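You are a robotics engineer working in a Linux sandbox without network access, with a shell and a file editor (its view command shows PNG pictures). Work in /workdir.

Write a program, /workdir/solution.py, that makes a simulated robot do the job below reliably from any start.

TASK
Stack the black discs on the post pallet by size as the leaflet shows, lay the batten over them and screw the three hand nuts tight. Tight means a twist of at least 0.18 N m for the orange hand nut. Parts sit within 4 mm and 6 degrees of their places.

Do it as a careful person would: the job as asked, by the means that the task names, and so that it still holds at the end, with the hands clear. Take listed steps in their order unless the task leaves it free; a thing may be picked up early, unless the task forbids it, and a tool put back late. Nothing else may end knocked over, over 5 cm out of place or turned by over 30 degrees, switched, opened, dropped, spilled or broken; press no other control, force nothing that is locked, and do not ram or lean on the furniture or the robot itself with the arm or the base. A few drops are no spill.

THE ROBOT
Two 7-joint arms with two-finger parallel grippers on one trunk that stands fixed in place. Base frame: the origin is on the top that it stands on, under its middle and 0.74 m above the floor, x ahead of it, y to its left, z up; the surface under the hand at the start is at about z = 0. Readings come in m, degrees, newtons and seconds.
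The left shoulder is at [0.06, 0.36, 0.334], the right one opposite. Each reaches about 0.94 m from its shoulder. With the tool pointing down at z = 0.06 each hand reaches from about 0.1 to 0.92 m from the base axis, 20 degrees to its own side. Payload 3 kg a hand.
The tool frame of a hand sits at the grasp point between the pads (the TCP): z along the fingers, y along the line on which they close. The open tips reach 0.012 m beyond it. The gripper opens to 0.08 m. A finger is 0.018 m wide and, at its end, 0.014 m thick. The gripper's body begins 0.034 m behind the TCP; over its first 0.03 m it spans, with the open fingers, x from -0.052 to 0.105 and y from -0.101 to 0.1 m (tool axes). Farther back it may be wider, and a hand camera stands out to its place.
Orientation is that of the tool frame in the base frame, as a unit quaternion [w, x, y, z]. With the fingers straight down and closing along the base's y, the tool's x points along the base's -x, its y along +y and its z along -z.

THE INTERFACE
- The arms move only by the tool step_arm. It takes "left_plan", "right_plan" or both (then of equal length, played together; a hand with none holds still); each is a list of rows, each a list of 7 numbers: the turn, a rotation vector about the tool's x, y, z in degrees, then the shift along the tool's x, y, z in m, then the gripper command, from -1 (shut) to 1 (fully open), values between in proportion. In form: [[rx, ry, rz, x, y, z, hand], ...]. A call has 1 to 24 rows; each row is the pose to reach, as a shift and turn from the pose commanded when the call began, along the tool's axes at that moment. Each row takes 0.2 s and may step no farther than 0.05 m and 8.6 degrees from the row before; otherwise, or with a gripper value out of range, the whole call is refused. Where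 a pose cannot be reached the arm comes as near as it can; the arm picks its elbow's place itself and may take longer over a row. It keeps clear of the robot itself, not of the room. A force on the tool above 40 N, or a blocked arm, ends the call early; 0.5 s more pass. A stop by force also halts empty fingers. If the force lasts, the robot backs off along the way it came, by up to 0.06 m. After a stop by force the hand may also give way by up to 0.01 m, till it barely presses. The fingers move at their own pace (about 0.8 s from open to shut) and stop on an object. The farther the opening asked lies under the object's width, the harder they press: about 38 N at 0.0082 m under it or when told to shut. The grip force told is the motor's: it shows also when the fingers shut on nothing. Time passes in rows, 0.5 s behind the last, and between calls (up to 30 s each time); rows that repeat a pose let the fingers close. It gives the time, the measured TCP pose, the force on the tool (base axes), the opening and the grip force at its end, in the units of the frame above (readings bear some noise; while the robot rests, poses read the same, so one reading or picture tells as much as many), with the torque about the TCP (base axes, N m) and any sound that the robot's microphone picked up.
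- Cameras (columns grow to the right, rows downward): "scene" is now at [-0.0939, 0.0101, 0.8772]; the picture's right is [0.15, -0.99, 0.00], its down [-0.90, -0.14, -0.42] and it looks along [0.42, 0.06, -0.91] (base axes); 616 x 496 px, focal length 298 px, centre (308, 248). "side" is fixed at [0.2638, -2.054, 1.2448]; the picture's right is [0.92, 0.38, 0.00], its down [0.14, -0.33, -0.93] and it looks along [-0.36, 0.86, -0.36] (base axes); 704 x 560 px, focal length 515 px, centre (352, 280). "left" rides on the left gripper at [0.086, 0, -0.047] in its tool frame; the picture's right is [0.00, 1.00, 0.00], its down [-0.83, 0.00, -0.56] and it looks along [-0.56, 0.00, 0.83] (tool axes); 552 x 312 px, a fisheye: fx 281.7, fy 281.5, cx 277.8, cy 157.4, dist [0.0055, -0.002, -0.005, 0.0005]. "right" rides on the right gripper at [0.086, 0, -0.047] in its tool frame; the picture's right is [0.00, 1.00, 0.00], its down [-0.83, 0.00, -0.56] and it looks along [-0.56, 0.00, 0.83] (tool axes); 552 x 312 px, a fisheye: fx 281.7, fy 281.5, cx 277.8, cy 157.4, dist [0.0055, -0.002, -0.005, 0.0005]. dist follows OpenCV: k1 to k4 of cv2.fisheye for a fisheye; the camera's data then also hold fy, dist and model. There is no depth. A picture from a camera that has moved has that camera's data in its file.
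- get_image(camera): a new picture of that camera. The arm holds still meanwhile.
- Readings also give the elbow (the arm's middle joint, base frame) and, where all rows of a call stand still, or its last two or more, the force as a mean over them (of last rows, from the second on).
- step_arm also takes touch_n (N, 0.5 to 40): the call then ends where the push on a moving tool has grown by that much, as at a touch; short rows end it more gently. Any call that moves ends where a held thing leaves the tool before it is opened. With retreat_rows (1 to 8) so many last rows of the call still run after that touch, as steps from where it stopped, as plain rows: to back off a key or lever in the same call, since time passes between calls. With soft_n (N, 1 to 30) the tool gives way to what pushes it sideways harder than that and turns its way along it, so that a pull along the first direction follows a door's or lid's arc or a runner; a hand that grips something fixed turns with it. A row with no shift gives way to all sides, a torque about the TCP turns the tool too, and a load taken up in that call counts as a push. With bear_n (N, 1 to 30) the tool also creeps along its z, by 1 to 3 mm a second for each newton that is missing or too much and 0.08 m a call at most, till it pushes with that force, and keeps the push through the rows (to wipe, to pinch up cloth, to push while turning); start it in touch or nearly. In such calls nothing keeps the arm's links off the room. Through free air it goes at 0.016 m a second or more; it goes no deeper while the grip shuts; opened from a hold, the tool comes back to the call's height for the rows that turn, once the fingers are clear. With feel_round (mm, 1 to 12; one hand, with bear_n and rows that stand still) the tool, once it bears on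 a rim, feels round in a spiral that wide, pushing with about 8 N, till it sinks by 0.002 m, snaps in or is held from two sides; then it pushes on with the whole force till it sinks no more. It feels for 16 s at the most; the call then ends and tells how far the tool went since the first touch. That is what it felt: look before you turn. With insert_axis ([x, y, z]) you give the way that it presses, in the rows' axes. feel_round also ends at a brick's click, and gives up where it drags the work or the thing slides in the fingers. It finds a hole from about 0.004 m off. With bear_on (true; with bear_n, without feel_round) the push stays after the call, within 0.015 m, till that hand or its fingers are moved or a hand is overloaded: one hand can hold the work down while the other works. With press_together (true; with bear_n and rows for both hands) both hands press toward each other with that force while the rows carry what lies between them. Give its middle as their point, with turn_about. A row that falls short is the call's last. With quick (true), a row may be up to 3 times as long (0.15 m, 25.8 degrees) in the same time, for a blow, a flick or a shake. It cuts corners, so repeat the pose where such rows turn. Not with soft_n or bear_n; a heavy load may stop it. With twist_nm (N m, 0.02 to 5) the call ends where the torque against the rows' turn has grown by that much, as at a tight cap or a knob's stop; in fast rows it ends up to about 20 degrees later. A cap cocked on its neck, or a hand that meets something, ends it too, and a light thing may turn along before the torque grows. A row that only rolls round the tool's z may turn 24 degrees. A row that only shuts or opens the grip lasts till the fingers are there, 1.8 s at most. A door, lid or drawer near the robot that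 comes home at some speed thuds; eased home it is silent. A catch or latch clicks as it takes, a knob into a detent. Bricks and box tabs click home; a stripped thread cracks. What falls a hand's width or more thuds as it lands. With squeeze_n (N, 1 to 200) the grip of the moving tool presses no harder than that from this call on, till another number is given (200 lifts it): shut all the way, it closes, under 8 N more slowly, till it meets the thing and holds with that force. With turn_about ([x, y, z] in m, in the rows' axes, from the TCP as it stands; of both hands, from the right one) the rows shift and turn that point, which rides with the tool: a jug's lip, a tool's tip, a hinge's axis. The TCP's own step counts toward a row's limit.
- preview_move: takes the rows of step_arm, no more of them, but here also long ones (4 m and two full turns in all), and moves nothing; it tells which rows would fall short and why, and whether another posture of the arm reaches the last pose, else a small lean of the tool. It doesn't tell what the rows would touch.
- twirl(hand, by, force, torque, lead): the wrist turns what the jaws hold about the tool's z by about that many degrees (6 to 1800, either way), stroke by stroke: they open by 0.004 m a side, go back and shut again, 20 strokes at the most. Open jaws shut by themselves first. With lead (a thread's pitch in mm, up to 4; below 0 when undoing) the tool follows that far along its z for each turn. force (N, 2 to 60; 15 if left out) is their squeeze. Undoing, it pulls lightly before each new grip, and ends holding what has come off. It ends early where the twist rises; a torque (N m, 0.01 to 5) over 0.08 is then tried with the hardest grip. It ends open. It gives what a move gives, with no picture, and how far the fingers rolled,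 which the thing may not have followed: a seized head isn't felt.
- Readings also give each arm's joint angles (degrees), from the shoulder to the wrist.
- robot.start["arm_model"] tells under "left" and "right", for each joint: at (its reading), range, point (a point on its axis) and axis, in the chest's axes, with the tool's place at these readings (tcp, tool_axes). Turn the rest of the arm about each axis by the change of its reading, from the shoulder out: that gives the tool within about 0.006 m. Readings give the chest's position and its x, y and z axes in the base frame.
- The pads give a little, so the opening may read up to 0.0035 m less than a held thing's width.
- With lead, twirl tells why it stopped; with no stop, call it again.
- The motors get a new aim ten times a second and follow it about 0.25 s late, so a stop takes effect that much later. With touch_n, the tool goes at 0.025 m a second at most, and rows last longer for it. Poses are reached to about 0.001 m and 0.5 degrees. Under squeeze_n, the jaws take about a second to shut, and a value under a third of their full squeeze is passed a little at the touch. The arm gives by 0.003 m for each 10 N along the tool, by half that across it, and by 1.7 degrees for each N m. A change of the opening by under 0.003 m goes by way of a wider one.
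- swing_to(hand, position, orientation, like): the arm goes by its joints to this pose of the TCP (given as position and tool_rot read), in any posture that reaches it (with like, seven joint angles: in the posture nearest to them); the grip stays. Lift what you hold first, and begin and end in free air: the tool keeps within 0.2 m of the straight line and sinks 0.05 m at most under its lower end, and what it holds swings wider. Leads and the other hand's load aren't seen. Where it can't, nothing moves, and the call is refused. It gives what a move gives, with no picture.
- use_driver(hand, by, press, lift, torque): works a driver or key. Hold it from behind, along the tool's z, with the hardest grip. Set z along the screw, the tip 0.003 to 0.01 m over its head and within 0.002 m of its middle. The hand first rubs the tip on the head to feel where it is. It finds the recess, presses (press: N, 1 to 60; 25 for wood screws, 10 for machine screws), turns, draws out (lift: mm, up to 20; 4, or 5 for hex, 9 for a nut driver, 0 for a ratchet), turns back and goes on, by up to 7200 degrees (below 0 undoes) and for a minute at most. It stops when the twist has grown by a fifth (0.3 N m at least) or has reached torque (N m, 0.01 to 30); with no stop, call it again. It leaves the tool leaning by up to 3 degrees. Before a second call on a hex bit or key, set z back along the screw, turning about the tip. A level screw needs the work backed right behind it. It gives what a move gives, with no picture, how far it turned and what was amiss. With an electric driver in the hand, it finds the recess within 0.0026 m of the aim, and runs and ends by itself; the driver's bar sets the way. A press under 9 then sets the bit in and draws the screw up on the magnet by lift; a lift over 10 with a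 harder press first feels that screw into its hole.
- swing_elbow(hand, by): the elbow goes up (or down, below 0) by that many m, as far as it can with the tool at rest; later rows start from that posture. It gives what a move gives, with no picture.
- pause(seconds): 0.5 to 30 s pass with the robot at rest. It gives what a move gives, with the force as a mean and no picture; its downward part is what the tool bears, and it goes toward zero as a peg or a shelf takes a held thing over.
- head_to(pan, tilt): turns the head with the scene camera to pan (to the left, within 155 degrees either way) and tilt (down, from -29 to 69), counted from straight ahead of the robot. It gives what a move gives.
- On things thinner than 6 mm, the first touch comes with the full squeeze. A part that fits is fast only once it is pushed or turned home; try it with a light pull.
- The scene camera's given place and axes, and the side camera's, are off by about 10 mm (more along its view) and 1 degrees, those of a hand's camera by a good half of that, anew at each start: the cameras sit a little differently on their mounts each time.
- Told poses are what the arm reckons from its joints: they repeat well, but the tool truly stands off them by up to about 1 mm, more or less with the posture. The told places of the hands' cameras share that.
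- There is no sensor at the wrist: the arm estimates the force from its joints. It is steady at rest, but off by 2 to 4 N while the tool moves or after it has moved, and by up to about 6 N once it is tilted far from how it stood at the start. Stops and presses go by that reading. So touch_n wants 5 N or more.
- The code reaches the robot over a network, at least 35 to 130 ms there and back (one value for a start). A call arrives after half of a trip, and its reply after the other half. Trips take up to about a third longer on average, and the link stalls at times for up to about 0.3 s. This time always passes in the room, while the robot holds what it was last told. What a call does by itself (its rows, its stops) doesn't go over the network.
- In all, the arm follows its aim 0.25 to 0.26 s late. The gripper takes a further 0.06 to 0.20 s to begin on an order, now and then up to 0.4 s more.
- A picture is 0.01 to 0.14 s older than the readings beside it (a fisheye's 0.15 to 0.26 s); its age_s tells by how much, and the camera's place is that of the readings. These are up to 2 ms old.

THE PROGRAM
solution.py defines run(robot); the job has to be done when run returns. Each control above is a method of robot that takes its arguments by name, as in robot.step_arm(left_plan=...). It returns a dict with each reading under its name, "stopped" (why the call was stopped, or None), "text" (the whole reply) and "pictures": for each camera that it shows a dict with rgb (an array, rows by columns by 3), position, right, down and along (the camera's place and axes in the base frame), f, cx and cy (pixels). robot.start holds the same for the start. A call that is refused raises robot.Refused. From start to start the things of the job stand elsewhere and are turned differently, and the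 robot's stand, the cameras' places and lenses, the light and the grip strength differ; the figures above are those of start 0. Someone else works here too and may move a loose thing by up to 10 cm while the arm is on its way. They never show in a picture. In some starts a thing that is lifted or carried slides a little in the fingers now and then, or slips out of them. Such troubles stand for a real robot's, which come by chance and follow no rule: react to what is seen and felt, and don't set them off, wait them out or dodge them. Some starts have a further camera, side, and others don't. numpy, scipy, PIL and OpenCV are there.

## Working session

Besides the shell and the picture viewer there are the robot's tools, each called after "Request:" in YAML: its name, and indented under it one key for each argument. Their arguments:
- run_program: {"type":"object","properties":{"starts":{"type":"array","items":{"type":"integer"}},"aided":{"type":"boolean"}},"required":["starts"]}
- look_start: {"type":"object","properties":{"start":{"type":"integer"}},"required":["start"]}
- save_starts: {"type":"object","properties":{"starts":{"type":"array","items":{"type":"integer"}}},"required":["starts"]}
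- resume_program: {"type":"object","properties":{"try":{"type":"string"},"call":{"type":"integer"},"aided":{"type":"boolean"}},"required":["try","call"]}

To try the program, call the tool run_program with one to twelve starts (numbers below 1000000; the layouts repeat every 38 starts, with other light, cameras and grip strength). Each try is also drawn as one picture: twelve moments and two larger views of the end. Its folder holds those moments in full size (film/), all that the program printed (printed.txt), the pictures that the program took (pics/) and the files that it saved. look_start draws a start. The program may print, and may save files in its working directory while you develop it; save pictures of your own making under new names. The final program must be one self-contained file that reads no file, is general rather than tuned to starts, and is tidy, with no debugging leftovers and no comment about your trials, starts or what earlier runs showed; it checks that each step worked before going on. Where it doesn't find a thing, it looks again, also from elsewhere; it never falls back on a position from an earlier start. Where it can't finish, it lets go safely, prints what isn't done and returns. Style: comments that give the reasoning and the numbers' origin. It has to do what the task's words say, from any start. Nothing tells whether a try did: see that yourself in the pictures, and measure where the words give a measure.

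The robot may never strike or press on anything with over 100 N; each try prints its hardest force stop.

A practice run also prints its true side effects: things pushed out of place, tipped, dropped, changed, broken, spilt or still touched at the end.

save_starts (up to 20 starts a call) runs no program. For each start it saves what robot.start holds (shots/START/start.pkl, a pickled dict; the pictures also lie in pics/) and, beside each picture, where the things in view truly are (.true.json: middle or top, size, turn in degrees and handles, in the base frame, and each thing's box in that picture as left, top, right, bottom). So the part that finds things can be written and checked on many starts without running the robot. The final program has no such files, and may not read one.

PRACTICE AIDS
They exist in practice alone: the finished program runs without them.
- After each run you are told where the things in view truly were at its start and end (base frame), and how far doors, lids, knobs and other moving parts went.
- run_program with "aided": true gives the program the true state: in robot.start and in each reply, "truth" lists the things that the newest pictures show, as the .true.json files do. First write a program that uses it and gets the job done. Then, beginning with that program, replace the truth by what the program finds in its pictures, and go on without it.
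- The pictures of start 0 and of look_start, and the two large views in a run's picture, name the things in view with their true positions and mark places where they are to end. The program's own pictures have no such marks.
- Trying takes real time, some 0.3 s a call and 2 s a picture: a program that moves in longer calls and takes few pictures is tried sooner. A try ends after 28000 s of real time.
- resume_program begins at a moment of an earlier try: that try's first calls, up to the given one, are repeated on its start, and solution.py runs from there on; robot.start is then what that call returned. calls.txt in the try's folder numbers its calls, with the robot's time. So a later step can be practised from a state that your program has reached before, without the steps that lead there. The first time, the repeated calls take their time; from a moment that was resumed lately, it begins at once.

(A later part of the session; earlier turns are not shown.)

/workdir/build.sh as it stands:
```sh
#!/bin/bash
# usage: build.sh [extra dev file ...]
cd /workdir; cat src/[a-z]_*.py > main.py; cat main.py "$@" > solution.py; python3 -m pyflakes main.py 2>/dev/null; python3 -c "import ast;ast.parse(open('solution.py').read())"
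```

```bash
cd /workdir && cat src/f_parts.py src/f_stray.py
```

```text
# ---------------------------------------------------------------------------------------------
# Finding the loose parts and the leaflet
# ---------------------------------------------------------------------------------------------

TABLE = ((-0.06, 0.76), (-0.78, 0.78))       # the extent of the table top in x and y
BATTEN_HOLE = 0.0055                         # radius
NUT_HUB = 0.005                              # a nut's lobed head stands on a narrow hub this high


def outline_of(kind):
    """A part's outline from above, counterclockwise: points, and the way onward at each."""
    radius = SIZE[kind][0] / 2
    if kind == 'batten':
        along, across = np.linspace(-1, 1, 50) * (BATTEN_LENGTH / 2 - 0.004), np.linspace(-1, 1, 10) * (radius - 0.004)
        half = [(x, -radius, 0, 1, 0, 0) for x in along] + [(BATTEN_LENGTH / 2, y, 0, 0, 1, 0) for y in across]
        whole = np.concatenate([half, np.negative(half)])
        return whole[:, :3], whole[:, 3:]
    points = circle(radius, 72)
    if kind == 'nut':                         # six lobes, with hollows 0.0028 deep between them
        points *= 1 - 0.0014 / radius * (1 - np.cos(6 * np.radians(np.arange(0, 360, 5))))[:, None]
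    onward = np.roll(points, -1, 0) - np.roll(points, 1, 0)
    return points, onward / norm(onward, axis=1, keepdims=True)


def bodies_of(things):
    """Convex sets of points that cover these things, to hide them in a shot."""
    bodies = []
    for thing in things:
        if thing.kind == 'leaflet':
            length, depth, height = np.add(LEAFLET_SIZE, 0.03)
            points = box((-length / 2, length / 2), (-depth / 2, depth / 2), (0, height))
            points[:, 1] *= 1.1 - points[:, 2] / height
        elif thing.kind == 'pallet':
            points = box(*[(-side / 2 - 0.003, side / 2 + 0.003) for side in DECK_SIZE], (0, DECK_Z))
            bodies += posts_of(thing)
        else:                                 # 0.001 wider, for the play of a part on its post
            rim, onward = outline_of(thing.kind)
            rim = (rim + 0.001 * np.cross(onward, UP))[::3]
            points = np.concatenate([rim, rim + SIZE[thing.kind][1] * UP])
        bodies.append(thing.to_base(points))
    return bodies


@dataclass
class Sighting:
    part: Thing
    swell: float             # by how much the outline seen lies outside the part's own
    likeness: float          # the share of the outline in view along which an edge was found
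    in_view: float           # the share of the outline that is in view
    distance: float          # from the camera


def fit_part(shot, part, reaches, clear):
    """Fits a part's silhouette to the shot, looking for it within each of these reaches (pixels) in turn."""
    points, onward = outline_of(part.kind)
    outward = np.cross(onward, UP)
    rim = len(points)
    if part.kind == 'batten':                 # seen from near, its ends are out of the picture but its holes are not
        points = np.concatenate([points] + [circle(BATTEN_HOLE, 24) + (x, 0, 0) for x in POST_X])
        onward = np.concatenate([onward] + [np.cross(UP, circle(1.0, 24))] * 3)
        outward = np.concatenate([outward, np.zeros((72, 3))])
    image, least = (shot.light, 0.12) if part.kind in DISCS else (-shot.redness, 0.05)
    origin, swell = shot.camera()[0], 0.0
    # What a step costs, against a miss of one pixel: 0.001 in x and y, a degree of yaw, 0.001 of swell.
    cost = np.diag([0.05, 0.05, 1e3 if part.kind in DISCS else 0.05, 0.05])
    for reach in reaches:
        # The silhouette follows the foot of the sides that face the camera, and the top of the others.
        on_top = ((part.to_own(origin) - points) * outward).sum(1) <= 0
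        level = np.where(on_top, SIZE[part.kind][1], NUT_HUB * (part.kind == 'nut'))
        outline = part.to_base(points + swell * outward + level[:, None] * UP)
        ways, expected = onward @ turn(part.yaw).T, shot.project(outline)
        pixels, normals, strength = find_edges(shot, image, outline, ways, reach)
        strong = strength > least
        if len(points) > rim:
            pixels[rim:], _, strength = find_edges(shot, shot.light, outline[rim:], ways[rim:], reach)
            strong[rim:] = strength > 0.08
        in_view = sample(clear, expected) > 0.99
        used = in_view & strong & (sample(clear, pixels) > 0.99)
        if used.sum() < 8:
            return Sighting(part, 0.0, 0.0, in_view.mean(), norm(at(part.xy, part.z) - origin))
        off = ((pixels - expected) * normals).sum(1) + 0.5       # in the logarithm, blur draws an edge to its dark side
        moves = ((0.001, 0, 0), (0, 0.001, 0), np.radians(np.cross(UP, outline - at(part.xy, 0))),
                 0.001 * outward @ turn(part.yaw).T)
        slopes = np.stack([((shot.project(outline + 0.01 * np.array(move)) - expected) * normals).sum(1) * 100
                           for move in moves], 1)
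        weight = used * 1.0
        for _ in range(6):                                        # stray edges lose their weight
            step = np.linalg.solve(slopes.T @ (weight[:, None] * slopes) + cost ** 2, slopes.T @ (weight * off))
            miss = off - slopes @ step
            weight = used / (1 + (miss / (0.25 * reach)) ** 2)
        part, swell = replace(part, xy=part.xy + 0.001 * step[:2], yaw=part.yaw + step[2]), swell + 0.001 * step[3]
    return Sighting(part, swell, (used & (abs(miss) < 1.3)).sum() / in_view.sum(), in_view.mean(),
                    norm(at(part.xy, part.z) - origin))


def disc_like(radius):
    return min(DISCS, key=lambda kind: abs(SIZE[kind][0] / 2 - radius))


def sight_part(shot, guess, clear):
    """Fits a part whose place is known to within 0.006; a disc's size and a nut's yaw are open."""
    reach = max(3.0, 0.006 * shot.focal[0] / norm(at(guess.xy, guess.z) - shot.camera()[0]))
    sighting = fit_part(shot, guess, (reach, reach / 2 + 1), clear)
    part = sighting.part
    if part.kind in DISCS:
        trials = [replace(part, kind=disc_like(SIZE[part.kind][0] / 2 + sighting.swell))]
    else:
        trials = [replace(part, yaw=part.yaw + more) for more in ((0, 20, 40) if part.kind == 'nut' else (0,))]
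    return max((fit_part(shot, trial, (reach / 3 + 2, 3, 2), clear) for trial in trials), key=lambda s: s.likeness)


def is_sound(sighting, in_view=0.6, likeness=0.78):
    """Sizes differ by 0.005 in radius; blur shrinks or swells an outline by up to a pixel."""
    return (sighting.likeness > likeness and sighting.in_view >= in_view
            and abs(sighting.swell) < 0.0012 + sighting.distance / 280)


def find_parts(shot, hidden, z=0.0):
    """All parts that a shot shows lying at a height: dark and red patches whose outlines fit."""
    pitch = 0.002
    points = grid(*TABLE, z + 0.008, pitch)
    pixels = shot.project(points)
    clear = shot.clear_of(hidden)
    valid = (sample(clear, pixels) > 0.99) & (norm((points - shot.camera()[0])[..., :2], axis=-1) < 0.48)
    if valid.sum() < 1000:
        return []
    light, redness = (seen - np.median(seen[valid]) for seen in (sample(shot.light, pixels), sample(shot.redness, pixels)))
    guesses = []
    for darker in (0.6, 1.0, 1.5):            # the darker levels tell a disc from the hand's shadow round it
        patches = valid & (light < -darker) & (redness < 0.15)
        patches = cv2.morphologyEx(patches.astype(np.uint8), cv2.MORPH_CLOSE, np.ones((5, 5), np.uint8))
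        depth = cv2.distanceTransform(patches, cv2.DIST_L2, 5) * pitch
        peaks = (depth == cv2.dilate(depth, np.ones((15, 15)))) & (depth > 0.014) & (depth < 0.038)
        for row, column in np.argwhere(peaks):
            around = circle((depth[row, column] + 0.015) / pitch)[None, :, :2] + (column, row)
            if sample(patches, around).mean() < 0.3:
                guesses.append(Thing(disc_like(depth[row, column]), points[row, column, :2]))
    patches = cv2.morphologyEx((valid & (redness > 0.17)).astype(np.uint8), cv2.MORPH_OPEN, np.ones((3, 3), np.uint8))
    for contour in cv2.findContours(patches, cv2.RETR_EXTERNAL, cv2.CHAIN_APPROX_SIMPLE)[0]:
        middle, sides, angle = cv2.minAreaRect(contour)
        xy = points[0, 0, :2] + pitch * np.array(middle)
        if 0.02 < pitch * min(sides) and pitch * max(sides) < 0.07:
            guesses.append(Thing('nut', xy))
        elif 0.025 < pitch * min(sides) < 0.07 and 0.12 < pitch * max(sides) < 0.3:
            # If an end is out of view, the middle lies off the patch's, one way or the other.
            yaw, missing = angle + 90 * (sides[1] > sides[0]), BATTEN_LENGTH - pitch * max(sides)
            guesses += [Thing('batten', xy + way * missing / 2 * turn(yaw)[:2, 0], yaw)
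                        for way in ((1, -1) if missing > 0.008 else (0,))]
    found, tried = [], []
    for guess in guesses:
        if not any(norm(guess.xy - xy) < 0.006 for xy in tried):
            tried.append(guess.xy)
            found.append(sight_part(shot, replace(guess, z=z), clear))
    return best_of([sighting for sighting in found if is_sound(sighting)])


def best_of(sightings):
    """Of sightings that overlap, the nearest and clearest."""
    kept = []
    for one in sorted(sightings, key=lambda s: s.distance / (s.likeness * s.in_view)):
        if all(distance_from(other.part, at(one.part.xy, 0)) > 0.005 for other in kept):
            kept.append(one)
    return kept


def count_discs(shot, xy, kind):
    """How many discs sit on a post: below the top one's far rim the picture is dark, above it not."""
    rim = outline_of(kind)[0]
    away = xy - shot.camera()[0][:2]
    rim = rim[rim[:, :2] @ away > 0.5 * norm(rim[0]) * norm(away)]
    levels = DECK_Z + (np.arange(COUNT[kind] + 2) + 0.5) * SIZE[kind][1]
    light = sample(shot.light, shot.project(rim + at(xy, 0) + levels[:, None, None] * UP))
    steps = np.median(np.diff(light, axis=0), axis=1)
    return steps.argmax() + 1 if steps.max() > 0.45 else 0       # the step at a rim is 0.75 to 2, at print under 0.3


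def find_leaflet(shots):
    """The leaflet's place: where its face toward the cameras is white along its border and its surroundings are not."""
    length, depth, height = LEAFLET_SIZE
    slope = np.hypot(height, depth / 2)

    def border(inset):
        """Points along the foot and the two sides of the face; up is measured along its slope."""
        spots = [(x, inset) for x in np.linspace(-0.45, 0.45, 12) * length]
        spots += [(side * (length / 2 - inset), up) for side in (1, -1) for up in np.linspace(0.1, 0.9, 6) * slope]
        x, up = np.transpose(spots)
        return np.stack([x, -depth / 2 * (1 - up / slope), height * up / slope], 1)

    views = []
    for shot in shots:
        clear = shot.clear_of()
        table = shot.project(grid(*TABLE, 0, 0.02))
        on_table = sample(clear, table) > 0.99
        paler, lighter = (image - np.median(sample(image, table)[on_table]) for image in (shot.paleness, shot.light))
        white = cv2.morphologyEx(((paler > 0.22) & (lighter > -0.5)).astype(np.float32), cv2.MORPH_CLOSE, np.ones((5, 5)))
        views.append((shot, cv2.GaussianBlur(white, (0, 0), 1.5), clear))

    def score(places, inset):
        total = np.zeros(len(places))
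        for shot, white, clear in views:
            inside, outside = (shot.project(border(way) @ np.swapaxes(turn(places[:, 2]), 1, 2)
                                            + (places * [1, 1, 0])[:, None]) for way in (inset, -inset))
            total += ((sample(white, inside) - sample(white, outside)) * sample(clear, inside) * sample(clear, outside)).sum(1)
        return total

    # It stands to be read from the robot, so its length lies across x.
    places = np.stack(np.meshgrid(np.arange(0.25, 0.76, 0.025), np.arange(-0.5, 0.51, 0.025), np.arange(-130, -49, 10)), -1)
    for inset, step in ((0.025, (0.008, 0.008, 2.5)), (0.012, (0.003, 0.003, 1.0)), (0.007, (0, 0, 0))):
        places = places.reshape(-1, 3)
        scores = score(places, inset)
        best = places[scores.argmax()]
        places = best + np.stack(np.meshgrid(*[np.arange(-4, 5) * size for size in step]), -1)
    return Thing('leaflet', best[:2], best[2]) if scores.max() > 10 else None


# ---------------------------------------------------------------------------------------------
# Finding a disc or nut that has fallen and stands on edge, leans or lies on top of something
# ---------------------------------------------------------------------------------------------

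STRAY_FOUND = 0.6                            # a part's contrast is 0.7 to 1.5, that of print or shadow up to 0.5


def stray_evidence(shot, kind, things):
    """For each pixel: 1 where it has this kind's colour and no known thing explains that, -1 where it
    has another, and less where a known thing may hide the part. The first of the things is the pallet."""
    if kind == 'nut':                         # redder than the table by 0.9
        coloured, alike = (shot.redness - np.median(shot.redness) - 0.45) / 0.1, ('nut',)
        unexplained = 1.0
    else:
        darkest, usual = np.percentile(shot.light, (1, 60))
        coloured, alike = ((usual - shot.light) / (usual - darkest) - 0.45) / 0.1, DISCS
        # The trunk is black too, and it is dark under the deck: of the pallet only the deck's top counts.
        trunk = [box((-0.1, 0.075), (-0.05, 0.05), (0, 0.11)), upright((-0.01, 0), 0.04, 0.1, 0.3)]
        deck = things[0].to_base(box(*[(-side / 2, side / 2) for side in DECK_SIZE], (DECK_Z, DECK_Z)))
        unexplained = shot.clear_of(trunk) * np.maximum(shot.clear_of(bodies_of(things[:1]), 1), 1 - shot.clear_of([deck], 1))
    unexplained = unexplained * shot.clear_of(bodies_of([thing for thing in things if thing.kind in alike]), 1)
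    unhidden = 0.7 * shot.clear_of() + 0.3 * shot.clear_of(bodies_of(things), 1)
    return coloured.clip(-1, 1) * np.where(coloured > 0, unexplained, unhidden)


def contrast(views, size, middles, axes):
    """For trial poses of a short cylinder: the evidence just inside its silhouettes less that just outside."""
    # Round half of one rim, along the side, and back by the other rim.
    angle = np.radians([*range(0, 181, 30), 180])
    half = np.array([size[0] * np.cos(angle), size[0] * np.sin(angle), [size[1]] * 7 + [0]]).T / 2
    total, weights = 0, 1e-6
    for shot, evidence in views:
        sight = middles - shot.camera()[0]
        facing = axes * np.where((axes * sight).sum(1, keepdims=True) > 0, -1, 1)
        sideways = np.cross(facing, sight)
        sideways /= norm(sideways, axis=1, keepdims=True) + 1e-12
        outline = np.concatenate([half, -half]) @ np.stack([sideways, np.cross(sideways, facing), facing], 1)
        centre = shot.project(middles[:, None])
        spokes = shot.project(middles[:, None] + outline) - centre
        spokes *= 1 - 0.7 / (norm(spokes, axis=2, keepdims=True) + 1e-6)       # blur shrinks a patch by 0.7 pixels
        inside, outside = (np.mean([sample(evidence, centre + scale * spokes) for scale in scales], (0, 2))
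                           for scales in ((0.7, 0.9), (1.1, 1.25)))
        weight = (abs(centre[:, 0] - shot.centre) < shot.centre).all(1) / (sight ** 2).sum(1)
        total, weights = total + weight * (inside - outside), weights + weight
    return total / weights


def sunk(points, pallet):
    """How deep points lie in the table or the deck."""
    return -np.minimum(points[..., 2], distance_from(pallet, points)).clip(None, 0)


def fit_stray(views, size, place, pallet):
    """The best pose of a short cylinder near a place: (contrast, middle, upward axis).

    Each round keeps the best tenth of the poses and scatters new ones round them, ever more closely."""
    dice = np.random.default_rng(0)
    middles, axes = np.tile(place, (60, 1)), np.zeros((60, 3))
    for spread in 0.7 ** np.arange(9):
        middles = middles.repeat(10, 0) + dice.normal(0, 0.006 * spread, (600, 3))
        axes = axes.repeat(10, 0) + dice.normal(0, 0.5 * spread, (600, 3))
        axes /= np.copysign(norm(axes, axis=1, keepdims=True), axes[:, 2:])
        uphill = UP - axes * axes[:, 2:]
        lowest = middles - size[1] / 2 * axes - size[0] / 2 * uphill / (norm(uphill, axis=1, keepdims=True) + 1e-9)
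        scores = contrast(views, size, middles, axes) - 40 * sunk(lowest, pallet)
        kept = np.argsort(-scores)[:60]
        middles, axes = middles[kept], axes[kept]
    return scores.max(), middles[0], axes[0]


def find_stray(shots, kind, things, span):
    """A part that is not among the things, in whatever pose, or None. span bounds its y."""
    size = (0.0285, SIZE[kind][1] - NUT_HUB) if kind == 'nut' else SIZE[kind]        # of a nut, its head
    views = [(shot, stray_evidence(shot, kind, things)) for shot in shots]

    def support(points):
        return sum(sample(evidence, shot.project(points)) for shot, evidence in views)

    places = np.concatenate([grid((0, wall_behind(things) - 0.06), span, z, 0.008) for z in np.arange(0.008, 0.13, 0.012)])
    places = places[support(places) > 1.5]
    room = room_gap(np.insert(places, 3, 0, 1)[:, None], things)
    places = places[(room > 0) & (np.minimum(room, places[:, 2]) < 0.035)]            # it rests on something
    fits = []
    while len(places) and len(fits) < 3:
        place = places[contrast(views, size, places, UP + 0 * places).argmax()]
        fits.append(fit_stray(views, size, place, things[0]))
        places = places[norm(places - place, axis=1) > size[0]]
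    score, middle, axis = max(fits, key=lambda fit: fit[0], default=(0, None, None))
    if score < STRAY_FOUND:
        return None
    parts = []
    for x, y, z in (axis, -axis):
        foot = middle - (SIZE[kind][1] - size[1] / 2) * np.array([x, y, z])
        parts.append(Thing(kind, foot[:2], np.degrees(np.arctan2(y, x)), foot[2], np.degrees(np.arccos(z))))
    if kind != 'nut':
        return parts[0]
    # A nut's hub is on the side where it shows, and where it has room.
    hubs = np.array([part.to_base(circle(0.007, 12) + 0.001 * UP) for part in parts])
    return parts[(support(hubs) / len(views) - 200 * sunk(hubs, things[0])).mean(1).argmax()]


def right_way_up(shot, nut):
    """A nut fitted to a slanting view as standing on its hub, or the same lying on its head if the hole shows so."""
    height = SIZE['nut'][1]
    head, eye = nut.to_base((height + NUT_HUB) / 2 * UP), shot.camera()[0]
    farther = head + (head - eye) * NUT_HUB / (eye - head)[2]       # the same silhouette, but a hub's height lower
    light = sample(shot.light, shot.project(np.array([circle(0.0025, 12) + at(xy, nut.z + height) for xy in (nut.xy, farther)])))
    return nut if light[0].mean() < light[1].mean() else Thing('nut', farther[:2], nut.yaw, nut.z + height, 180.0)
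```

```bash
cd /workdir && ./build.sh && cp solution.py final_v1.py
```

```text
(no output)
```

Request:
run_program:
  starts: [120,121,122,123,124,125,126,127,128,129,130,131]

```text
start 120: the program ran to its end; ended at 1529 s after 967 calls; force stops 0; side effects: none; picture: runs/035_start120/film.png
truly, at the start (base frame, m): post pallet middle [0.42, 0.095, 0.062], turned -109.0 degrees; large black disc middle [0.241, 0.438, 0.01], turned -15.0 degrees; large black disc middle [0.343, -0.162, 0.01], turned -32.0 degrees; large black disc middle [0.468, 0.343, 0.01], turned 40.0 degrees; medium black disc middle [0.175, -0.219, 0.008], turned 92.0 degrees; medium black disc middle [0.369, 0.319, 0.008], turned 139.0 degrees; medium black disc middle [0.479, -0.265, 0.008], turned 39.0 degrees; small black disc middle [0.47, 0.46, 0.006], turned 61.0 degrees; small black disc middle [0.385, -0.279, 0.006], turned 104.0 degrees; small black disc middle [0.438, -0.165, 0.006], turned -133.0 degrees; small black disc middle [0.556, 0.467, 0.006], turned 141.0 degrees; small black disc middle [0.255, -0.373, 0.006], turned -47.0 degrees; clamp batten middle [0.146, 0.175, 0.006], turned 45.0 degrees; orange hand nut middle [0.194, -0.033, 0.008], turned 96.0 degrees; orange hand nut middle [0.237, -0.117, 0.008], turned 134.0 degrees; leaflet middle [0.66, 0.085, 0.133], turned -89.0 degrees
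truly, at the end (base frame, m): post pallet middle [0.42, 0.095, 0.062], turned -109.0 degrees; large black disc middle [0.453, 0.184, 0.084], turned -78.0 degrees; large black disc middle [0.453, 0.184, 0.044], turned -27.0 degrees; large black disc middle [0.452, 0.184, 0.064], turned -13.0 degrees; medium black disc middle [0.421, 0.095, 0.071], turned 157.0 degrees; medium black disc middle [0.42, 0.095, 0.056], turned 119.0 degrees; medium black disc middle [0.421, 0.094, 0.041], turned 64.0 degrees; medium black disc middle [0.42, 0.095, 0.086], turned 162.0 degrees; small black disc middle [0.388, 0.005, 0.064], turned 12.0 degrees; small black disc middle [0.388, 0.005, 0.052], turned 129.0 degrees; small black disc middle [0.39, 0.006, 0.076], turned -99.0 degrees; small black disc middle [0.388, 0.005, 0.04], turned 90.0 degrees; small black disc middle [0.389, 0.005, 0.088], turned 10.0 degrees; clamp batten middle [0.421, 0.096, 0.1], turned -109.0 degrees; orange hand nut middle [0.452, 0.185, 0.114], turned 34.0 degrees; orange hand nut middle [0.42, 0.095, 0.114], turned 117.0 degrees
put on large disc 1: it slipped from the fingers
put on large disc 2: it is no longer where it was
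put on medium disc 2: it has slid in the fingers
put on medium disc 2: the right hand did not get through (stopped (right hand): the held thing left the tool; the commanded pose is now the measured one)
put on medium disc 3: the left hand did not get through (stopped in row 5 (left hand): the held thing left the tool; the commanded pose is now the measured one)
put on medium disc 4: the left hand did not get through (stopped in row 3 (left hand): the held thing left the tool; the commanded pose is now the measured one)
put on small disc 4: the left hand did not get through (stopped in row 5 (left hand): the held thing left the tool; the commanded pose is now the measured one)
put on the batten: the right hand did not get through (stopped in row 3 (right hand): the held thing left the tool; the commanded pose is now the measured one)
Done.

start 121: the program ran to its end; ended at 935 s after 560 calls; force stops 0; side effects: none; picture: runs/035_start121/film.png
truly, at the start (base frame, m): post pallet middle [0.395, 0.137, 0.062], turned -88.0 degrees; large black disc middle [0.314, 0.53, 0.01], turned 76.0 degrees; large black disc middle [0.374, -0.079, 0.01], turned 124.0 degrees; large black disc middle [0.55, 0.33, 0.01], turned -144.0 degrees; medium black disc middle [0.21, -0.141, 0.008], turned -160.0 degrees; medium black disc middle [0.442, 0.375, 0.008], turned 138.0 degrees; medium black disc middle [0.482, -0.203, 0.008], turned -79.0 degrees; medium black disc middle [0.332, 0.631, 0.008], turned -145.0 degrees; small black disc middle [0.407, 0.534, 0.006], turned 169.0 degrees; small black disc middle [0.392, -0.215, 0.006], turned -99.0 degrees; small black disc middle [0.49, -0.09, 0.006], turned 0.0 degrees; small black disc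 middle [0.593, 0.42, 0.006], turned -123.0 degrees; small black disc middle [0.298, -0.23, 0.006], turned 3.0 degrees; clamp batten middle [0.209, 0.146, 0.006], turned -88.0 degrees; orange hand nut middle [0.252, -0.052, 0.008], turned -147.0 degrees; orange hand nut middle [0.155, -0.028, 0.008], turned -72.0 degrees
truly, at the end (base frame, m): post pallet middle [0.395, 0.138, 0.062], turned -89.0 degrees; large black disc middle [0.394, 0.232, 0.084], turned 1.0 degrees; large black disc middle [0.394, 0.233, 0.044], turned -174.0 degrees; large black disc middle [0.394, 0.232, 0.064], turned 142.0 degrees; medium black disc middle [0.396, 0.138, 0.086], turned -129.0 degrees; medium black disc middle [0.396, 0.138, 0.071], turned 94.0 degrees; medium black disc middle [0.397, 0.137, 0.041], turned -64.0 degrees; medium black disc middle [0.396, 0.137, 0.056], turned 140.0 degrees; small black disc middle [0.398, 0.042, 0.064], turned 110.0 degrees; small black disc middle [0.398, 0.042, 0.088], turned -67.0 degrees; small black disc middle [0.398, 0.043, 0.076], turned 17.0 degrees; small black disc middle [0.398, 0.042, 0.052], turned -164.0 degrees; small black disc middle [0.398, 0.043, 0.04], turned 38.0 degrees; clamp batten middle [0.396, 0.137, 0.1], turned -88.0 degrees; orange hand nut middle [0.393, 0.233, 0.114], turned 174.0 degrees; orange hand nut middle [0.398, 0.043, 0.114], turned 124.0 degrees
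Done.

start 122: the program ran to its end; ended at 1071 s after 618 calls; force stops 0; side effects: none; picture: runs/035_start122/film.png
truly, at the start (base frame, m): post pallet middle [0.423, 0.092, 0.062], turned -89.0 degrees; large black disc middle [0.243, 0.409, 0.01], turned -45.0 degrees; large black disc middle [0.376, -0.132, 0.01], turned 114.0 degrees; large black disc middle [0.486, 0.381, 0.01], turned 129.0 degrees; medium black disc middle [0.136, -0.192, 0.008], turned -39.0 degrees; medium black disc middle [0.344, 0.357, 0.008], turned -69.0 degrees; medium black disc middle [0.564, -0.182, 0.008], turned -93.0 degrees; medium black disc middle [0.403, 0.567, 0.008], turned 58.0 degrees; small black disc middle [0.361, 0.49, 0.006], turned -177.0 degrees; small black disc middle [0.305, -0.226, 0.006], turned 131.0 degrees; small black disc middle [0.47, -0.146, 0.006], turned -154.0 degrees; small black disc middle [0.497, 0.496, 0.006], turned -175.0 degrees; small black disc middle [0.457, -0.298, 0.006], turned -159.0 degrees; clamp batten middle [0.154, 0.152, 0.006], turned -167.0 degrees; orange hand nut middle [0.263, -0.023, 0.008], turned 84.0 degrees; orange hand nut middle [0.298, -0.138, 0.008], turned 65.0 degrees
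truly, at the end (base frame, m): post pallet middle [0.423, 0.091, 0.062], turned -90.0 degrees; large black disc middle [0.424, 0.186, 0.084], turned -93.0 degrees; large black disc middle [0.423, 0.187, 0.064], turned -133.0 degrees; large black disc middle [0.423, 0.186, 0.044], turned 85.0 degrees; medium black disc middle [0.424, 0.092, 0.056], turned 97.0 degrees; medium black disc middle [0.424, 0.092, 0.086], turned -116.0 degrees; medium black disc middle [0.424, 0.091, 0.071], turned -153.0 degrees; medium black disc middle [0.424, 0.092, 0.041], turned -16.0 degrees; small black disc middle [0.424, -0.004, 0.052], turned 124.0 degrees; small black disc middle [0.424, -0.004, 0.04], turned 163.0 degrees; small black disc middle [0.424, -0.003, 0.076], turned 162.0 degrees; small black disc middle [0.424, -0.004, 0.064], turned 125.0 degrees; small black disc middle [0.424, -0.004, 0.088], turned -114.0 degrees; clamp batten middle [0.422, 0.092, 0.1], turned -90.0 degrees; orange hand nut middle [0.423, 0.091, 0.114], turned 25.0 degrees; orange hand nut middle [0.424, -0.004, 0.114], turned 24.0 degrees
put on large disc 2: the left hand did not get through (stopped in row 5 (left hand): the held thing left the tool; the commanded pose is now the measured one)
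Done.

start 123: the program ran to its end; ended at 1241 s after 692 calls; force stops 0; side effects: none; picture: runs/035_start123/film.png
truly, at the start (base frame, m): post pallet middle [0.382, 0.073, 0.062], turned 59.0 degrees; large black disc middle [0.184, 0.374, 0.01], turned -59.0 degrees; large black disc middle [0.314, -0.153, 0.01], turned 20.0 degrees; large black disc middle [0.591, 0.286, 0.01], turned 52.0 degrees; medium black disc middle [0.116, -0.231, 0.008], turned 48.0 degrees; medium black disc middle [0.343, 0.296, 0.008], turned -29.0 degrees; medium black disc middle [0.521, -0.283, 0.008], turned -64.0 degrees; medium black disc middle [0.256, 0.494, 0.008], turned 177.0 degrees; small black disc middle [0.36, 0.464, 0.006], turned -166.0 degrees; small black disc middle [0.311, -0.256, 0.006], turned -144.0 degrees; small black disc middle [0.405, -0.141, 0.006], turned -145.0 degrees; small black disc middle [0.572, 0.399, 0.006], turned 63.0 degrees; small black disc middle [0.401, -0.278, 0.006], turned -76.0 degrees; clamp batten middle [0.139, 0.131, 0.006], turned 82.0 degrees; orange hand nut middle [0.16, -0.029, 0.008], turned -86.0 degrees; orange hand nut middle [0.211, -0.167, 0.008], turned 34.0 degrees
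truly, at the end (base frame, m): post pallet middle [0.38, 0.076, 0.062], turned 58.0 degrees; large black disc middle [0.33, -0.004, 0.084], turned -112.0 degrees; large black disc middle [0.33, -0.005, 0.044], turned 48.0 degrees; large black disc middle [0.329, -0.005, 0.064], turned -115.0 degrees; medium black disc middle [0.38, 0.076, 0.086], turned 58.0 degrees; medium black disc middle [0.381, 0.076, 0.056], turned -48.0 degrees; medium black disc middle [0.38, 0.077, 0.041], turned -19.0 degrees; medium black disc middle [0.38, 0.076, 0.071], turned 102.0 degrees; small black disc middle [0.43, 0.156, 0.076], turned 134.0 degrees; small black disc middle [0.43, 0.156, 0.088], turned -115.0 degrees; small black disc middle [0.43, 0.157, 0.052], turned -116.0 degrees; small black disc middle [0.43, 0.157, 0.064], turned 14.0 degrees; small black disc middle [0.431, 0.157, 0.04], turned -34.0 degrees; clamp batten middle [0.381, 0.076, 0.1], turned 58.0 degrees; orange hand nut middle [0.33, -0.005, 0.114], turned -141.0 degrees; orange hand nut middle [0.38, 0.076, 0.114], turned 25.0 degrees
put on large disc 3: it is no longer where it was
Done.

start 124: the program ran to its end; ended at 1249 s after 730 calls; force stops 0; side effects: none; picture: runs/035_start124/film.png
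truly, at the start (base frame, m): post pallet middle [0.402, -0.179, 0.062], turned -88.0 degrees; large black disc middle [0.13, 0.053, 0.01], turned -93.0 degrees; large black disc middle [0.35, -0.388, 0.01], turned 14.0 degrees; large black disc middle [0.461, 0.063, 0.01], turned 126.0 degrees; medium black disc middle [0.187, -0.457, 0.008], turned -68.0 degrees; medium black disc middle [0.27, 0.018, 0.008], turned -172.0 degrees; medium black disc middle [0.454, -0.56, 0.008], turned -58.0 degrees; medium black disc middle [0.291, 0.275, 0.008], turned 130.0 degrees; small black disc middle [0.277, 0.131, 0.006], turned -96.0 degrees; small black disc middle [0.321, -0.538, 0.006], turned 165.0 degrees; small black disc middle [0.475, -0.37, 0.006], turned 3.0 degrees; small black disc middle [0.476, 0.173, 0.006], turned -101.0 degrees; small black disc middle [0.203, -0.646, 0.006], turned -116.0 degrees; clamp batten middle [0.26, -0.226, 0.006], turned -92.0 degrees; orange hand nut middle [0.161, -0.255, 0.008], turned 163.0 degrees; orange hand nut middle [0.259, -0.462, 0.008], turned -162.0 degrees
truly, at the end (base frame, m): post pallet middle [0.403, -0.182, 0.062], turned -93.0 degrees; large black disc middle [0.407, -0.087, 0.064], turned 25.0 degrees; large black disc middle [0.408, -0.086, 0.084], turned 47.0 degrees; large black disc middle [0.407, -0.088, 0.044], turned 94.0 degrees; medium black disc middle [0.403, -0.181, 0.086], turned -10.0 degrees; medium black disc middle [0.403, -0.181, 0.071], turned 170.0 degrees; medium black disc middle [0.403, -0.182, 0.056], turned 0.0 degrees; medium black disc middle [0.404, -0.182, 0.041], turned 82.0 degrees; small black disc middle [0.399, -0.277, 0.064], turned -142.0 degrees; small black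 disc middle [0.399, -0.276, 0.04], turned -137.0 degrees; small black disc middle [0.4, -0.276, 0.088], turned -135.0 degrees; small black disc middle [0.399, -0.277, 0.076], turned -118.0 degrees; small black disc middle [0.399, -0.276, 0.052], turned -28.0 degrees; clamp batten middle [0.403, -0.182, 0.1], turned -92.0 degrees; orange hand nut middle [0.399, -0.277, 0.114], turned -116.0 degrees; orange hand nut middle [0.403, -0.182, 0.114], turned -168.0 degrees
put on large disc 3: it is no longer where it was
put on large disc 3: the right hand did not get through (stopped in row 9 (right hand): the held thing left the tool; the commanded pose is now the measured one)
Done.

start 125: the program ran to its end; ended at 956 s after 573 calls; force stops 0; side effects: none; picture: runs/035_start125/film.png
truly, at the start (base frame, m): post pallet middle [0.364, 0.013, 0.062], turned -96.0 degrees; large black disc middle [0.105, 0.212, 0.01], turned 133.0 degrees; large black disc middle [0.366, -0.207, 0.01], turned 53.0 degrees; large black disc middle [0.452, 0.235, 0.01], turned 124.0 degrees; medium black disc middle [0.193, -0.217, 0.008], turned -178.0 degrees; medium black disc middle [0.357, 0.302, 0.008], turned 78.0 degrees; medium black disc middle [0.435, -0.358, 0.008], turned 131.0 degrees; medium black disc middle [0.378, 0.486, 0.008], turned -111.0 degrees; small black disc middle [0.389, 0.378, 0.006], turned 179.0 degrees; small black disc middle [0.241, -0.29, 0.006], turned -124.0 degrees; small black disc middle [0.482, -0.215, 0.006], turned -77.0 degrees; small black disc middle [0.501, 0.341, 0.006], turned -142.0 degrees; small black disc middle [0.377, -0.455, 0.006], turned 14.0 degrees; clamp batten middle [0.208, 0.11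, 0.006], turned 92.0 degrees; orange hand nut middle [0.187, -0.145, 0.008], turned -27.0 degrees; orange hand nut middle [0.282, 0.288, 0.008], turned 68.0 degrees
truly, at the end (base frame, m): post pallet middle [0.364, 0.013, 0.062], turned -98.0 degrees; large black disc middle [0.378, 0.107, 0.084], turned 67.0 degrees; large black disc middle [0.378, 0.106, 0.064], turned 104.0 degrees; large black disc middle [0.376, 0.106, 0.044], turned 83.0 degrees; medium black disc middle [0.364, 0.013, 0.086], turned -82.0 degrees; medium black disc middle [0.364, 0.013, 0.056], turned 55.0 degrees; medium black disc middle [0.364, 0.014, 0.041], turned -178.0 degrees; medium black disc middle [0.364, 0.013, 0.071], turned -179.0 degrees; small black disc middle [0.351, -0.081, 0.04], turned 126.0 degrees; small black disc middle [0.35, -0.081, 0.076], turned -13.0 degrees; small black disc middle [0.351, -0.081, 0.052], turned -70.0 degrees; small black disc middle [0.35, -0.081, 0.064], turned 164.0 degrees; small black disc middle [0.35, -0.081, 0.088], turned 81.0 degrees; clamp batten middle [0.364, 0.013, 0.1], turned 82.0 degrees; orange hand nut middle [0.364, 0.013, 0.114], turned -83.0 degrees; orange hand nut middle [0.35, -0.081, 0.114], turned -54.0 degrees
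Done.

start 126: the program ran to its end; ended at 290 s after 156 calls; force stops 0; side effects: none; picture: runs/035_start126/film.png
truly, at the start (base frame, m): post pallet middle [0.28, 0.2, 0.062], turned -90.0 degrees; large black disc middle [0.218, -0.014, 0.01], turned -98.0 degrees; large black disc middle [0.435, 0.403, 0.01], turned -175.0 degrees; medium black disc middle [0.316, 0.449, 0.008], turned 107.0 degrees; medium black disc middle [0.372, -0.226, 0.008], turned 22.0 degrees; medium black disc middle [0.374, 0.667, 0.008], turned -43.0 degrees; small black disc middle [0.193, 0.569, 0.006], turned -16.0 degrees; small black disc middle [0.397, -0.097, 0.006], turned 62.0 degrees; small black disc middle [0.352, -0.026, 0.006], turned -91.0 degrees; small black disc middle [0.415, 0.584, 0.006], turned -141.0 degrees; small black disc middle [0.309, -0.11, 0.006], turned -146.0 degrees; clamp batten middle [0.031, 0.198, 0.006], turned -10.0 degrees; leaflet middle [0.552, 0.142, 0.133], turned -90.0 degrees
truly, at the end (base frame, m): post pallet middle [0.28, 0.2, 0.062], turned -90.0 degrees; large black disc middle [0.28, 0.295, 0.064], turned 78.0 degrees; large black disc middle [0.435, 0.403, 0.01], turned -175.0 degrees; medium black disc middle [0.316, 0.449, 0.008], turned 107.0 degrees; medium black disc middle [0.374, 0.667, 0.008], turned -43.0 degrees; small black disc middle [0.193, 0.569, 0.006], turned -16.0 degrees; small black disc middle [0.415, 0.584, 0.006], turned -141.0 degrees; clamp batten middle [0.031, 0.198, 0.006], turned -10.0 degrees; orange hand nut middle [0.127, 0.464, 0.008], turned -3.0 degrees
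put on large disc 2: neither hand can work over the pallet
put on large disc 2: neither hand can work over the pallet
put on large disc 2: neither hand can work over the pallet
put on large disc 2: neither hand can work over the pallet
put on large disc 2: neither hand can work over the pallet
put on large disc 2: neither hand can work over the pallet
put on large disc 2: neither hand can work over the pallet
put on large disc 2: neither hand can work over the pallet
put on large disc 2: neither hand can work over the pallet
put on large disc 2: neither hand can work over the pallet
Not done: put on large disc 2, and the 20 steps after it.

start 127: the program ran to its end; ended at 1240 s after 734 calls; force stops 0; side effects: none; picture: runs/035_start127/film.png
truly, at the start (base frame, m): post pallet middle [0.426, -0.187, 0.062], turned -87.0 degrees; large black disc middle [0.147, 0.145, 0.01], turned -80.0 degrees; large black disc middle [0.377, -0.422, 0.01], turned 110.0 degrees; large black disc middle [0.49, 0.053, 0.01], turned -97.0 degrees; medium black disc middle [0.24, -0.505, 0.008], turned 163.0 degrees; medium black disc middle [0.253, 0.045, 0.008], turned -98.0 degrees; medium black disc middle [0.463, -0.482, 0.008], turned 106.0 degrees; medium black disc middle [0.444, 0.283, 0.008], turned -146.0 degrees; small black disc middle [0.378, 0.151, 0.006], turned 123.0 degrees; small black disc middle [0.386, -0.558, 0.006], turned -137.0 degrees; small black disc middle [0.477, -0.382, 0.006], turned -154.0 degrees; small black disc middle [0.493, 0.163, 0.006], turned -123.0 degrees; small black disc middle [0.329, -0.666, 0.006], turned -171.0 degrees; clamp batten middle [0.178, -0.079, 0.006], turned -18.0 degrees; orange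 hand nut middle [0.251, -0.175, 0.008], turned -80.0 degrees; orange hand nut middle [0.276, -0.403, 0.008], turned -94.0 degrees
truly, at the end (base frame, m): post pallet middle [0.419, -0.192, 0.062], turned -98.0 degrees; large black disc middle [0.433, -0.098, 0.064], turned -147.0 degrees; large black disc middle [0.433, -0.098, 0.084], turned 147.0 degrees; large black disc middle [0.432, -0.099, 0.044], turned -134.0 degrees; medium black disc middle [0.42, -0.192, 0.086], turned -136.0 degrees; medium black disc middle [0.42, -0.192, 0.041], turned -150.0 degrees; medium black disc middle [0.418, -0.192, 0.056], turned 143.0 degrees; medium black disc middle [0.42, -0.191, 0.071], turned 177.0 degrees; small black disc middle [0.407, -0.286, 0.076], turned -57.0 degrees; small black disc middle [0.407, -0.286, 0.088], turned 64.0 degrees; small black disc middle [0.407, -0.286, 0.052], turned -108.0 degrees; clamp batten middle [0.419, -0.193, 0.1], turned -97.0 degrees; orange hand nut middle [0.432, -0.098, 0.114], turned -121.0 degrees; orange hand nut middle [0.406, -0.286, 0.114], turned -103.0 degrees; orange hand nut middle [0.419, -0.192, 0.114], turned -128.0 degrees
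put on large disc 3: it is no longer where it was
put on small disc 4: it has slid in the fingers
put on the nut on the medium post: the left hand did not get through (stopped in row 3 (left hand): the held thing left the tool; the commanded pose is now the measured one)
Done.

start 128: the program ran to its end; ended at 1224 s after 705 calls; force stops 0; side effects: none; picture: runs/035_start128/film.png
truly, at the start (base frame, m): post pallet middle [0.38, 0.003, 0.062], turned -94.0 degrees; large black disc middle [0.204, 0.388, 0.01], turned -57.0 degrees; large black disc middle [0.386, -0.216, 0.01], turned -7.0 degrees; large black disc middle [0.477, 0.235, 0.01], turned 150.0 degrees; medium black disc middle [0.269, -0.338, 0.008], turned 137.0 degrees; medium black disc middle [0.339, 0.225, 0.008], turned 100.0 degrees; medium black disc middle [0.507, -0.273, 0.008], turned -76.0 degrees; medium black disc middle [0.393, 0.415, 0.008], turned -82.0 degrees; small black disc middle [0.389, 0.31, 0.006], turned 17.0 degrees; small black disc middle [0.383, -0.331, 0.006], turned -37.0 degrees; small black disc middle [0.509, -0.192, 0.006], turned -138.0 degrees; small black disc middle [0.505, 0.37, 0.006], turned 162.0 degrees; small black disc middle [0.582, -0.345, 0.006], turned 57.0 degrees; clamp batten middle [0.242, 0.088, 0.006], turned -94.0 degrees; orange hand nut middle [0.15, -0.057, 0.008], turned -170.0 degrees; orange hand nut middle [0.242, -0.105, 0.008], turned -76.0 degrees
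truly, at the end (base frame, m): post pallet middle [0.381, 0.005, 0.062], turned -95.0 degrees; large black disc middle [0.391, 0.099, 0.084], turned -115.0 degrees; large black disc middle [0.39, 0.099, 0.064], turned 48.0 degrees; large black disc middle [0.391, 0.1, 0.044], turned 115.0 degrees; medium black disc middle [0.382, 0.005, 0.086], turned -28.0 degrees; clamp batten middle [0.382, 0.005, 0.1], turned -95.0 degrees; orange hand nut middle [0.381, 0.005, 0.114], turned -143.0 degrees; orange hand nut middle [0.39, 0.099, 0.114], turned -91.0 degrees; orange hand nut middle [0.373, -0.09, 0.114], turned -55.0 degrees
put on medium disc 4: it slipped from the fingers
put on medium disc 4: it has slid in the fingers
put on the nut on the small post: the left hand did not get through (stopped in row 10 (left hand): the held thing left the tool; the commanded pose is now the measured one)
Done.

start 129: the program ran to its end; ended at 1094 s after 684 calls; force stops 0; side effects: none; picture: runs/035_start129/film.png
truly, at the start (base frame, m): post pallet middle [0.424, 0.202, 0.062], turned -104.0 degrees; large black disc middle [0.133, 0.531, 0.01], turned 39.0 degrees; large black disc middle [0.263, 0.07, 0.01], turned 103.0 degrees; large black disc middle [0.565, 0.461, 0.01], turned 118.0 degrees; medium black disc middle [0.072, -0.086, 0.008], turned 134.0 degrees; medium black disc middle [0.407, 0.426, 0.008], turned 134.0 degrees; medium black disc middle [0.532, -0.186, 0.008], turned 119.0 degrees; medium black disc middle [0.292, 0.661, 0.008], turned -149.0 degrees; small black disc middle [0.308, 0.561, 0.006], turned 160.0 degrees; small black disc middle [0.172, -0.003, 0.006], turned 179.0 degrees; small black disc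 middle [0.34, -0.116, 0.006], turned 136.0 degrees; small black disc middle [0.42, 0.516, 0.006], turned 23.0 degrees; small black disc middle [0.366, -0.303, 0.006], turned 102.0 degrees; clamp batten middle [0.142, 0.181, 0.006], turned 170.0 degrees; orange hand nut middle [0.148, 0.106, 0.008], turned -155.0 degrees; orange hand nut middle [0.359, -0.045, 0.008], turned -144.0 degrees
truly, at the end (base frame, m): post pallet middle [0.424, 0.2, 0.062], turned -107.0 degrees; large black disc middle [0.452, 0.291, 0.084], turned -48.0 degrees; large black disc middle [0.452, 0.291, 0.044], turned 52.0 degrees; large black disc middle [0.452, 0.291, 0.064], turned 116.0 degrees; medium black disc middle [0.424, 0.2, 0.086], turned -163.0 degrees; medium black disc middle [0.424, 0.2, 0.071], turned 73.0 degrees; medium black disc middle [0.424, 0.199, 0.056], turned 148.0 degrees; medium black disc middle [0.425, 0.2, 0.041], turned 135.0 degrees; small black disc middle [0.397, 0.109, 0.052], turned 98.0 degrees; small black disc middle [0.397, 0.109, 0.088], turned -153.0 degrees; small black disc middle [0.397, 0.108, 0.076], turned 165.0 degrees; small black disc middle [0.397, 0.109, 0.04], turned -25.0 degrees; small black disc middle [0.398, 0.109, 0.064], turned 146.0 degrees; clamp batten middle [0.424, 0.201, 0.1], turned -107.0 degrees; orange hand nut middle [0.397, 0.109, 0.114], turned -158.0 degrees; orange hand nut middle [0.451, 0.291, 0.114], turned -177.0 degrees
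put on large disc 1: it is no longer where it was
put on medium disc 4: the left hand did not get through (None)
Done.

start 130: the program ran to its end; ended at 1241 s after 725 calls; force stops 0; side effects: none; picture: runs/035_start130/film.png
truly, at the start (base frame, m): post pallet middle [0.396, 0.098, 0.062], turned -91.0 degrees; large black disc middle [0.167, 0.46, 0.01], turned 41.0 degrees; large black disc middle [0.379, -0.14, 0.01], turned 96.0 degrees; large black disc middle [0.493, 0.307, 0.01], turned 93.0 degrees; medium black disc middle [0.294, -0.158, 0.008], turned -1.0 degrees; medium black disc middle [0.299, 0.311, 0.008], turned -73.0 degrees; medium black disc middle [0.517, -0.258, 0.008], turned -171.0 degrees; medium black disc middle [0.292, 0.473, 0.008], turned 85.0 degrees; small black disc middle [0.41, 0.303, 0.006], turned -169.0 degrees; small black disc middle [0.351, -0.255, 0.006], turned 43.0 degrees; small black disc middle [0.46, -0.126, 0.006], turned -92.0 degrees; small black disc middle [0.399, 0.377, 0.006], turned -125.0 degrees; small black disc middle [0.417, -0.357, 0.006], turned 169.0 degrees; clamp batten middle [0.23, 0.115, 0.006], turned -68.0 degrees; orange hand nut middle [0.086, -0.006, 0.008], turned -120.0 degrees; orange hand nut middle [0.152, -0.128, 0.008], turned -71.0 degrees
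truly, at the end (base frame, m): post pallet middle [0.395, 0.097, 0.062], turned -93.0 degrees; large black disc middle [0.401, 0.192, 0.084], turned -40.0 degrees; large black disc middle [0.4, 0.192, 0.044], turned 123.0 degrees; large black disc middle [0.401, 0.193, 0.064], turned 74.0 degrees; medium black disc middle [0.396, 0.098, 0.041], turned -8.0 degrees; medium black disc middle [0.396, 0.097, 0.056], turned -76.0 degrees; medium black disc middle [0.395, 0.097, 0.071], turned -173.0 degrees; medium black disc middle [0.396, 0.097, 0.086], turned 17.0 degrees; small black disc middle [0.392, 0.003, 0.076], turned -97.0 degrees; small black disc middle [0.391, 0.002, 0.04], turned 71.0 degrees; small black disc middle [0.391, 0.002, 0.064], turned -65.0 degrees; small black disc middle [0.392, 0.002, 0.052], turned -172.0 degrees; small black disc middle [0.391, 0.002, 0.088], turned -134.0 degrees; clamp batten middle [0.395, 0.097, 0.1], turned 88.0 degrees; orange hand nut middle [0.391, 0.003, 0.114], turned -133.0 degrees; orange hand nut middle [0.4, 0.192, 0.114], turned -72.0 degrees
put on medium disc 1: it is no longer where it was
put on the batten: the pallet is not to be seen
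Done.

start 131: the program ran to its end; ended at 1027 s after 633 calls; force stops 0; side effects: none; picture: runs/035_start131/film.png
truly, at the start (base frame, m): post pallet middle [0.36, 0.144, 0.062], turned -92.0 degrees; large black disc middle [0.313, -0.072, 0.01], turned 107.0 degrees; large black disc middle [0.515, 0.327, 0.01], turned 80.0 degrees; medium black disc middle [0.266, -0.286, 0.008], turned 4.0 degrees; medium black disc middle [0.393, 0.374, 0.008], turned 139.0 degrees; medium black disc middle [0.551, -0.22, 0.008], turned -67.0 degrees; small black disc middle [0.352, 0.454, 0.006], turned -22.0 degrees; small black disc middle [0.343, -0.185, 0.006], turned -140.0 degrees; small black disc middle [0.431, -0.066, 0.006], turned 41.0 degrees; small black disc middle [0.454, 0.549, 0.006], turned 149.0 degrees; small black disc middle [0.362, -0.282, 0.006], turned 135.0 degrees; clamp batten middle [0.185, 0.187, 0.006], turned 80.0 degrees; orange hand nut middle [0.228, -0.012, 0.008], turned -170.0 degrees; orange hand nut middle [0.181, -0.1, 0.008], turned -28.0 degrees; orange hand nut middle [0.279, 0.372, 0.008], turned 9.0 degrees; leaflet middle [0.601, 0.055, 0.133], turned -93.0 degrees
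truly, at the end (base frame, m): post pallet middle [0.36, 0.145, 0.062], turned -93.0 degrees; large black disc middle [0.365, 0.24, 0.084], turned -7.0 degrees; large black disc middle [0.365, 0.24, 0.044], turned 165.0 degrees; large black disc middle [0.365, 0.241, 0.064], turned 107.0 degrees; medium black disc middle [0.36, 0.145, 0.056], turned 32.0 degrees; medium black disc middle [0.36, 0.145, 0.071], turned 92.0 degrees; medium black disc middle [0.361, 0.146, 0.086], turned -130.0 degrees; medium black disc middle [0.361, 0.145, 0.041], turned 21.0 degrees; small black disc middle [0.356, 0.05, 0.088], turned -72.0 degrees; small black disc middle [0.355, 0.051, 0.04], turned -112.0 degrees; small black disc middle [0.356, 0.051, 0.052], turned 69.0 degrees; small black disc middle [0.356, 0.05, 0.064], turned 87.0 degrees; small black disc middle [0.357, 0.05, 0.076], turned 163.0 degrees; clamp batten middle [0.36, 0.146, 0.1], turned -93.0 degrees; orange hand nut middle [0.36, 0.145, 0.114], turned -158.0 degrees; orange hand nut middle [0.364, 0.24, 0.114], turned -26.0 degrees
put on the nut on the large post: it is no longer where it was
Done.
```

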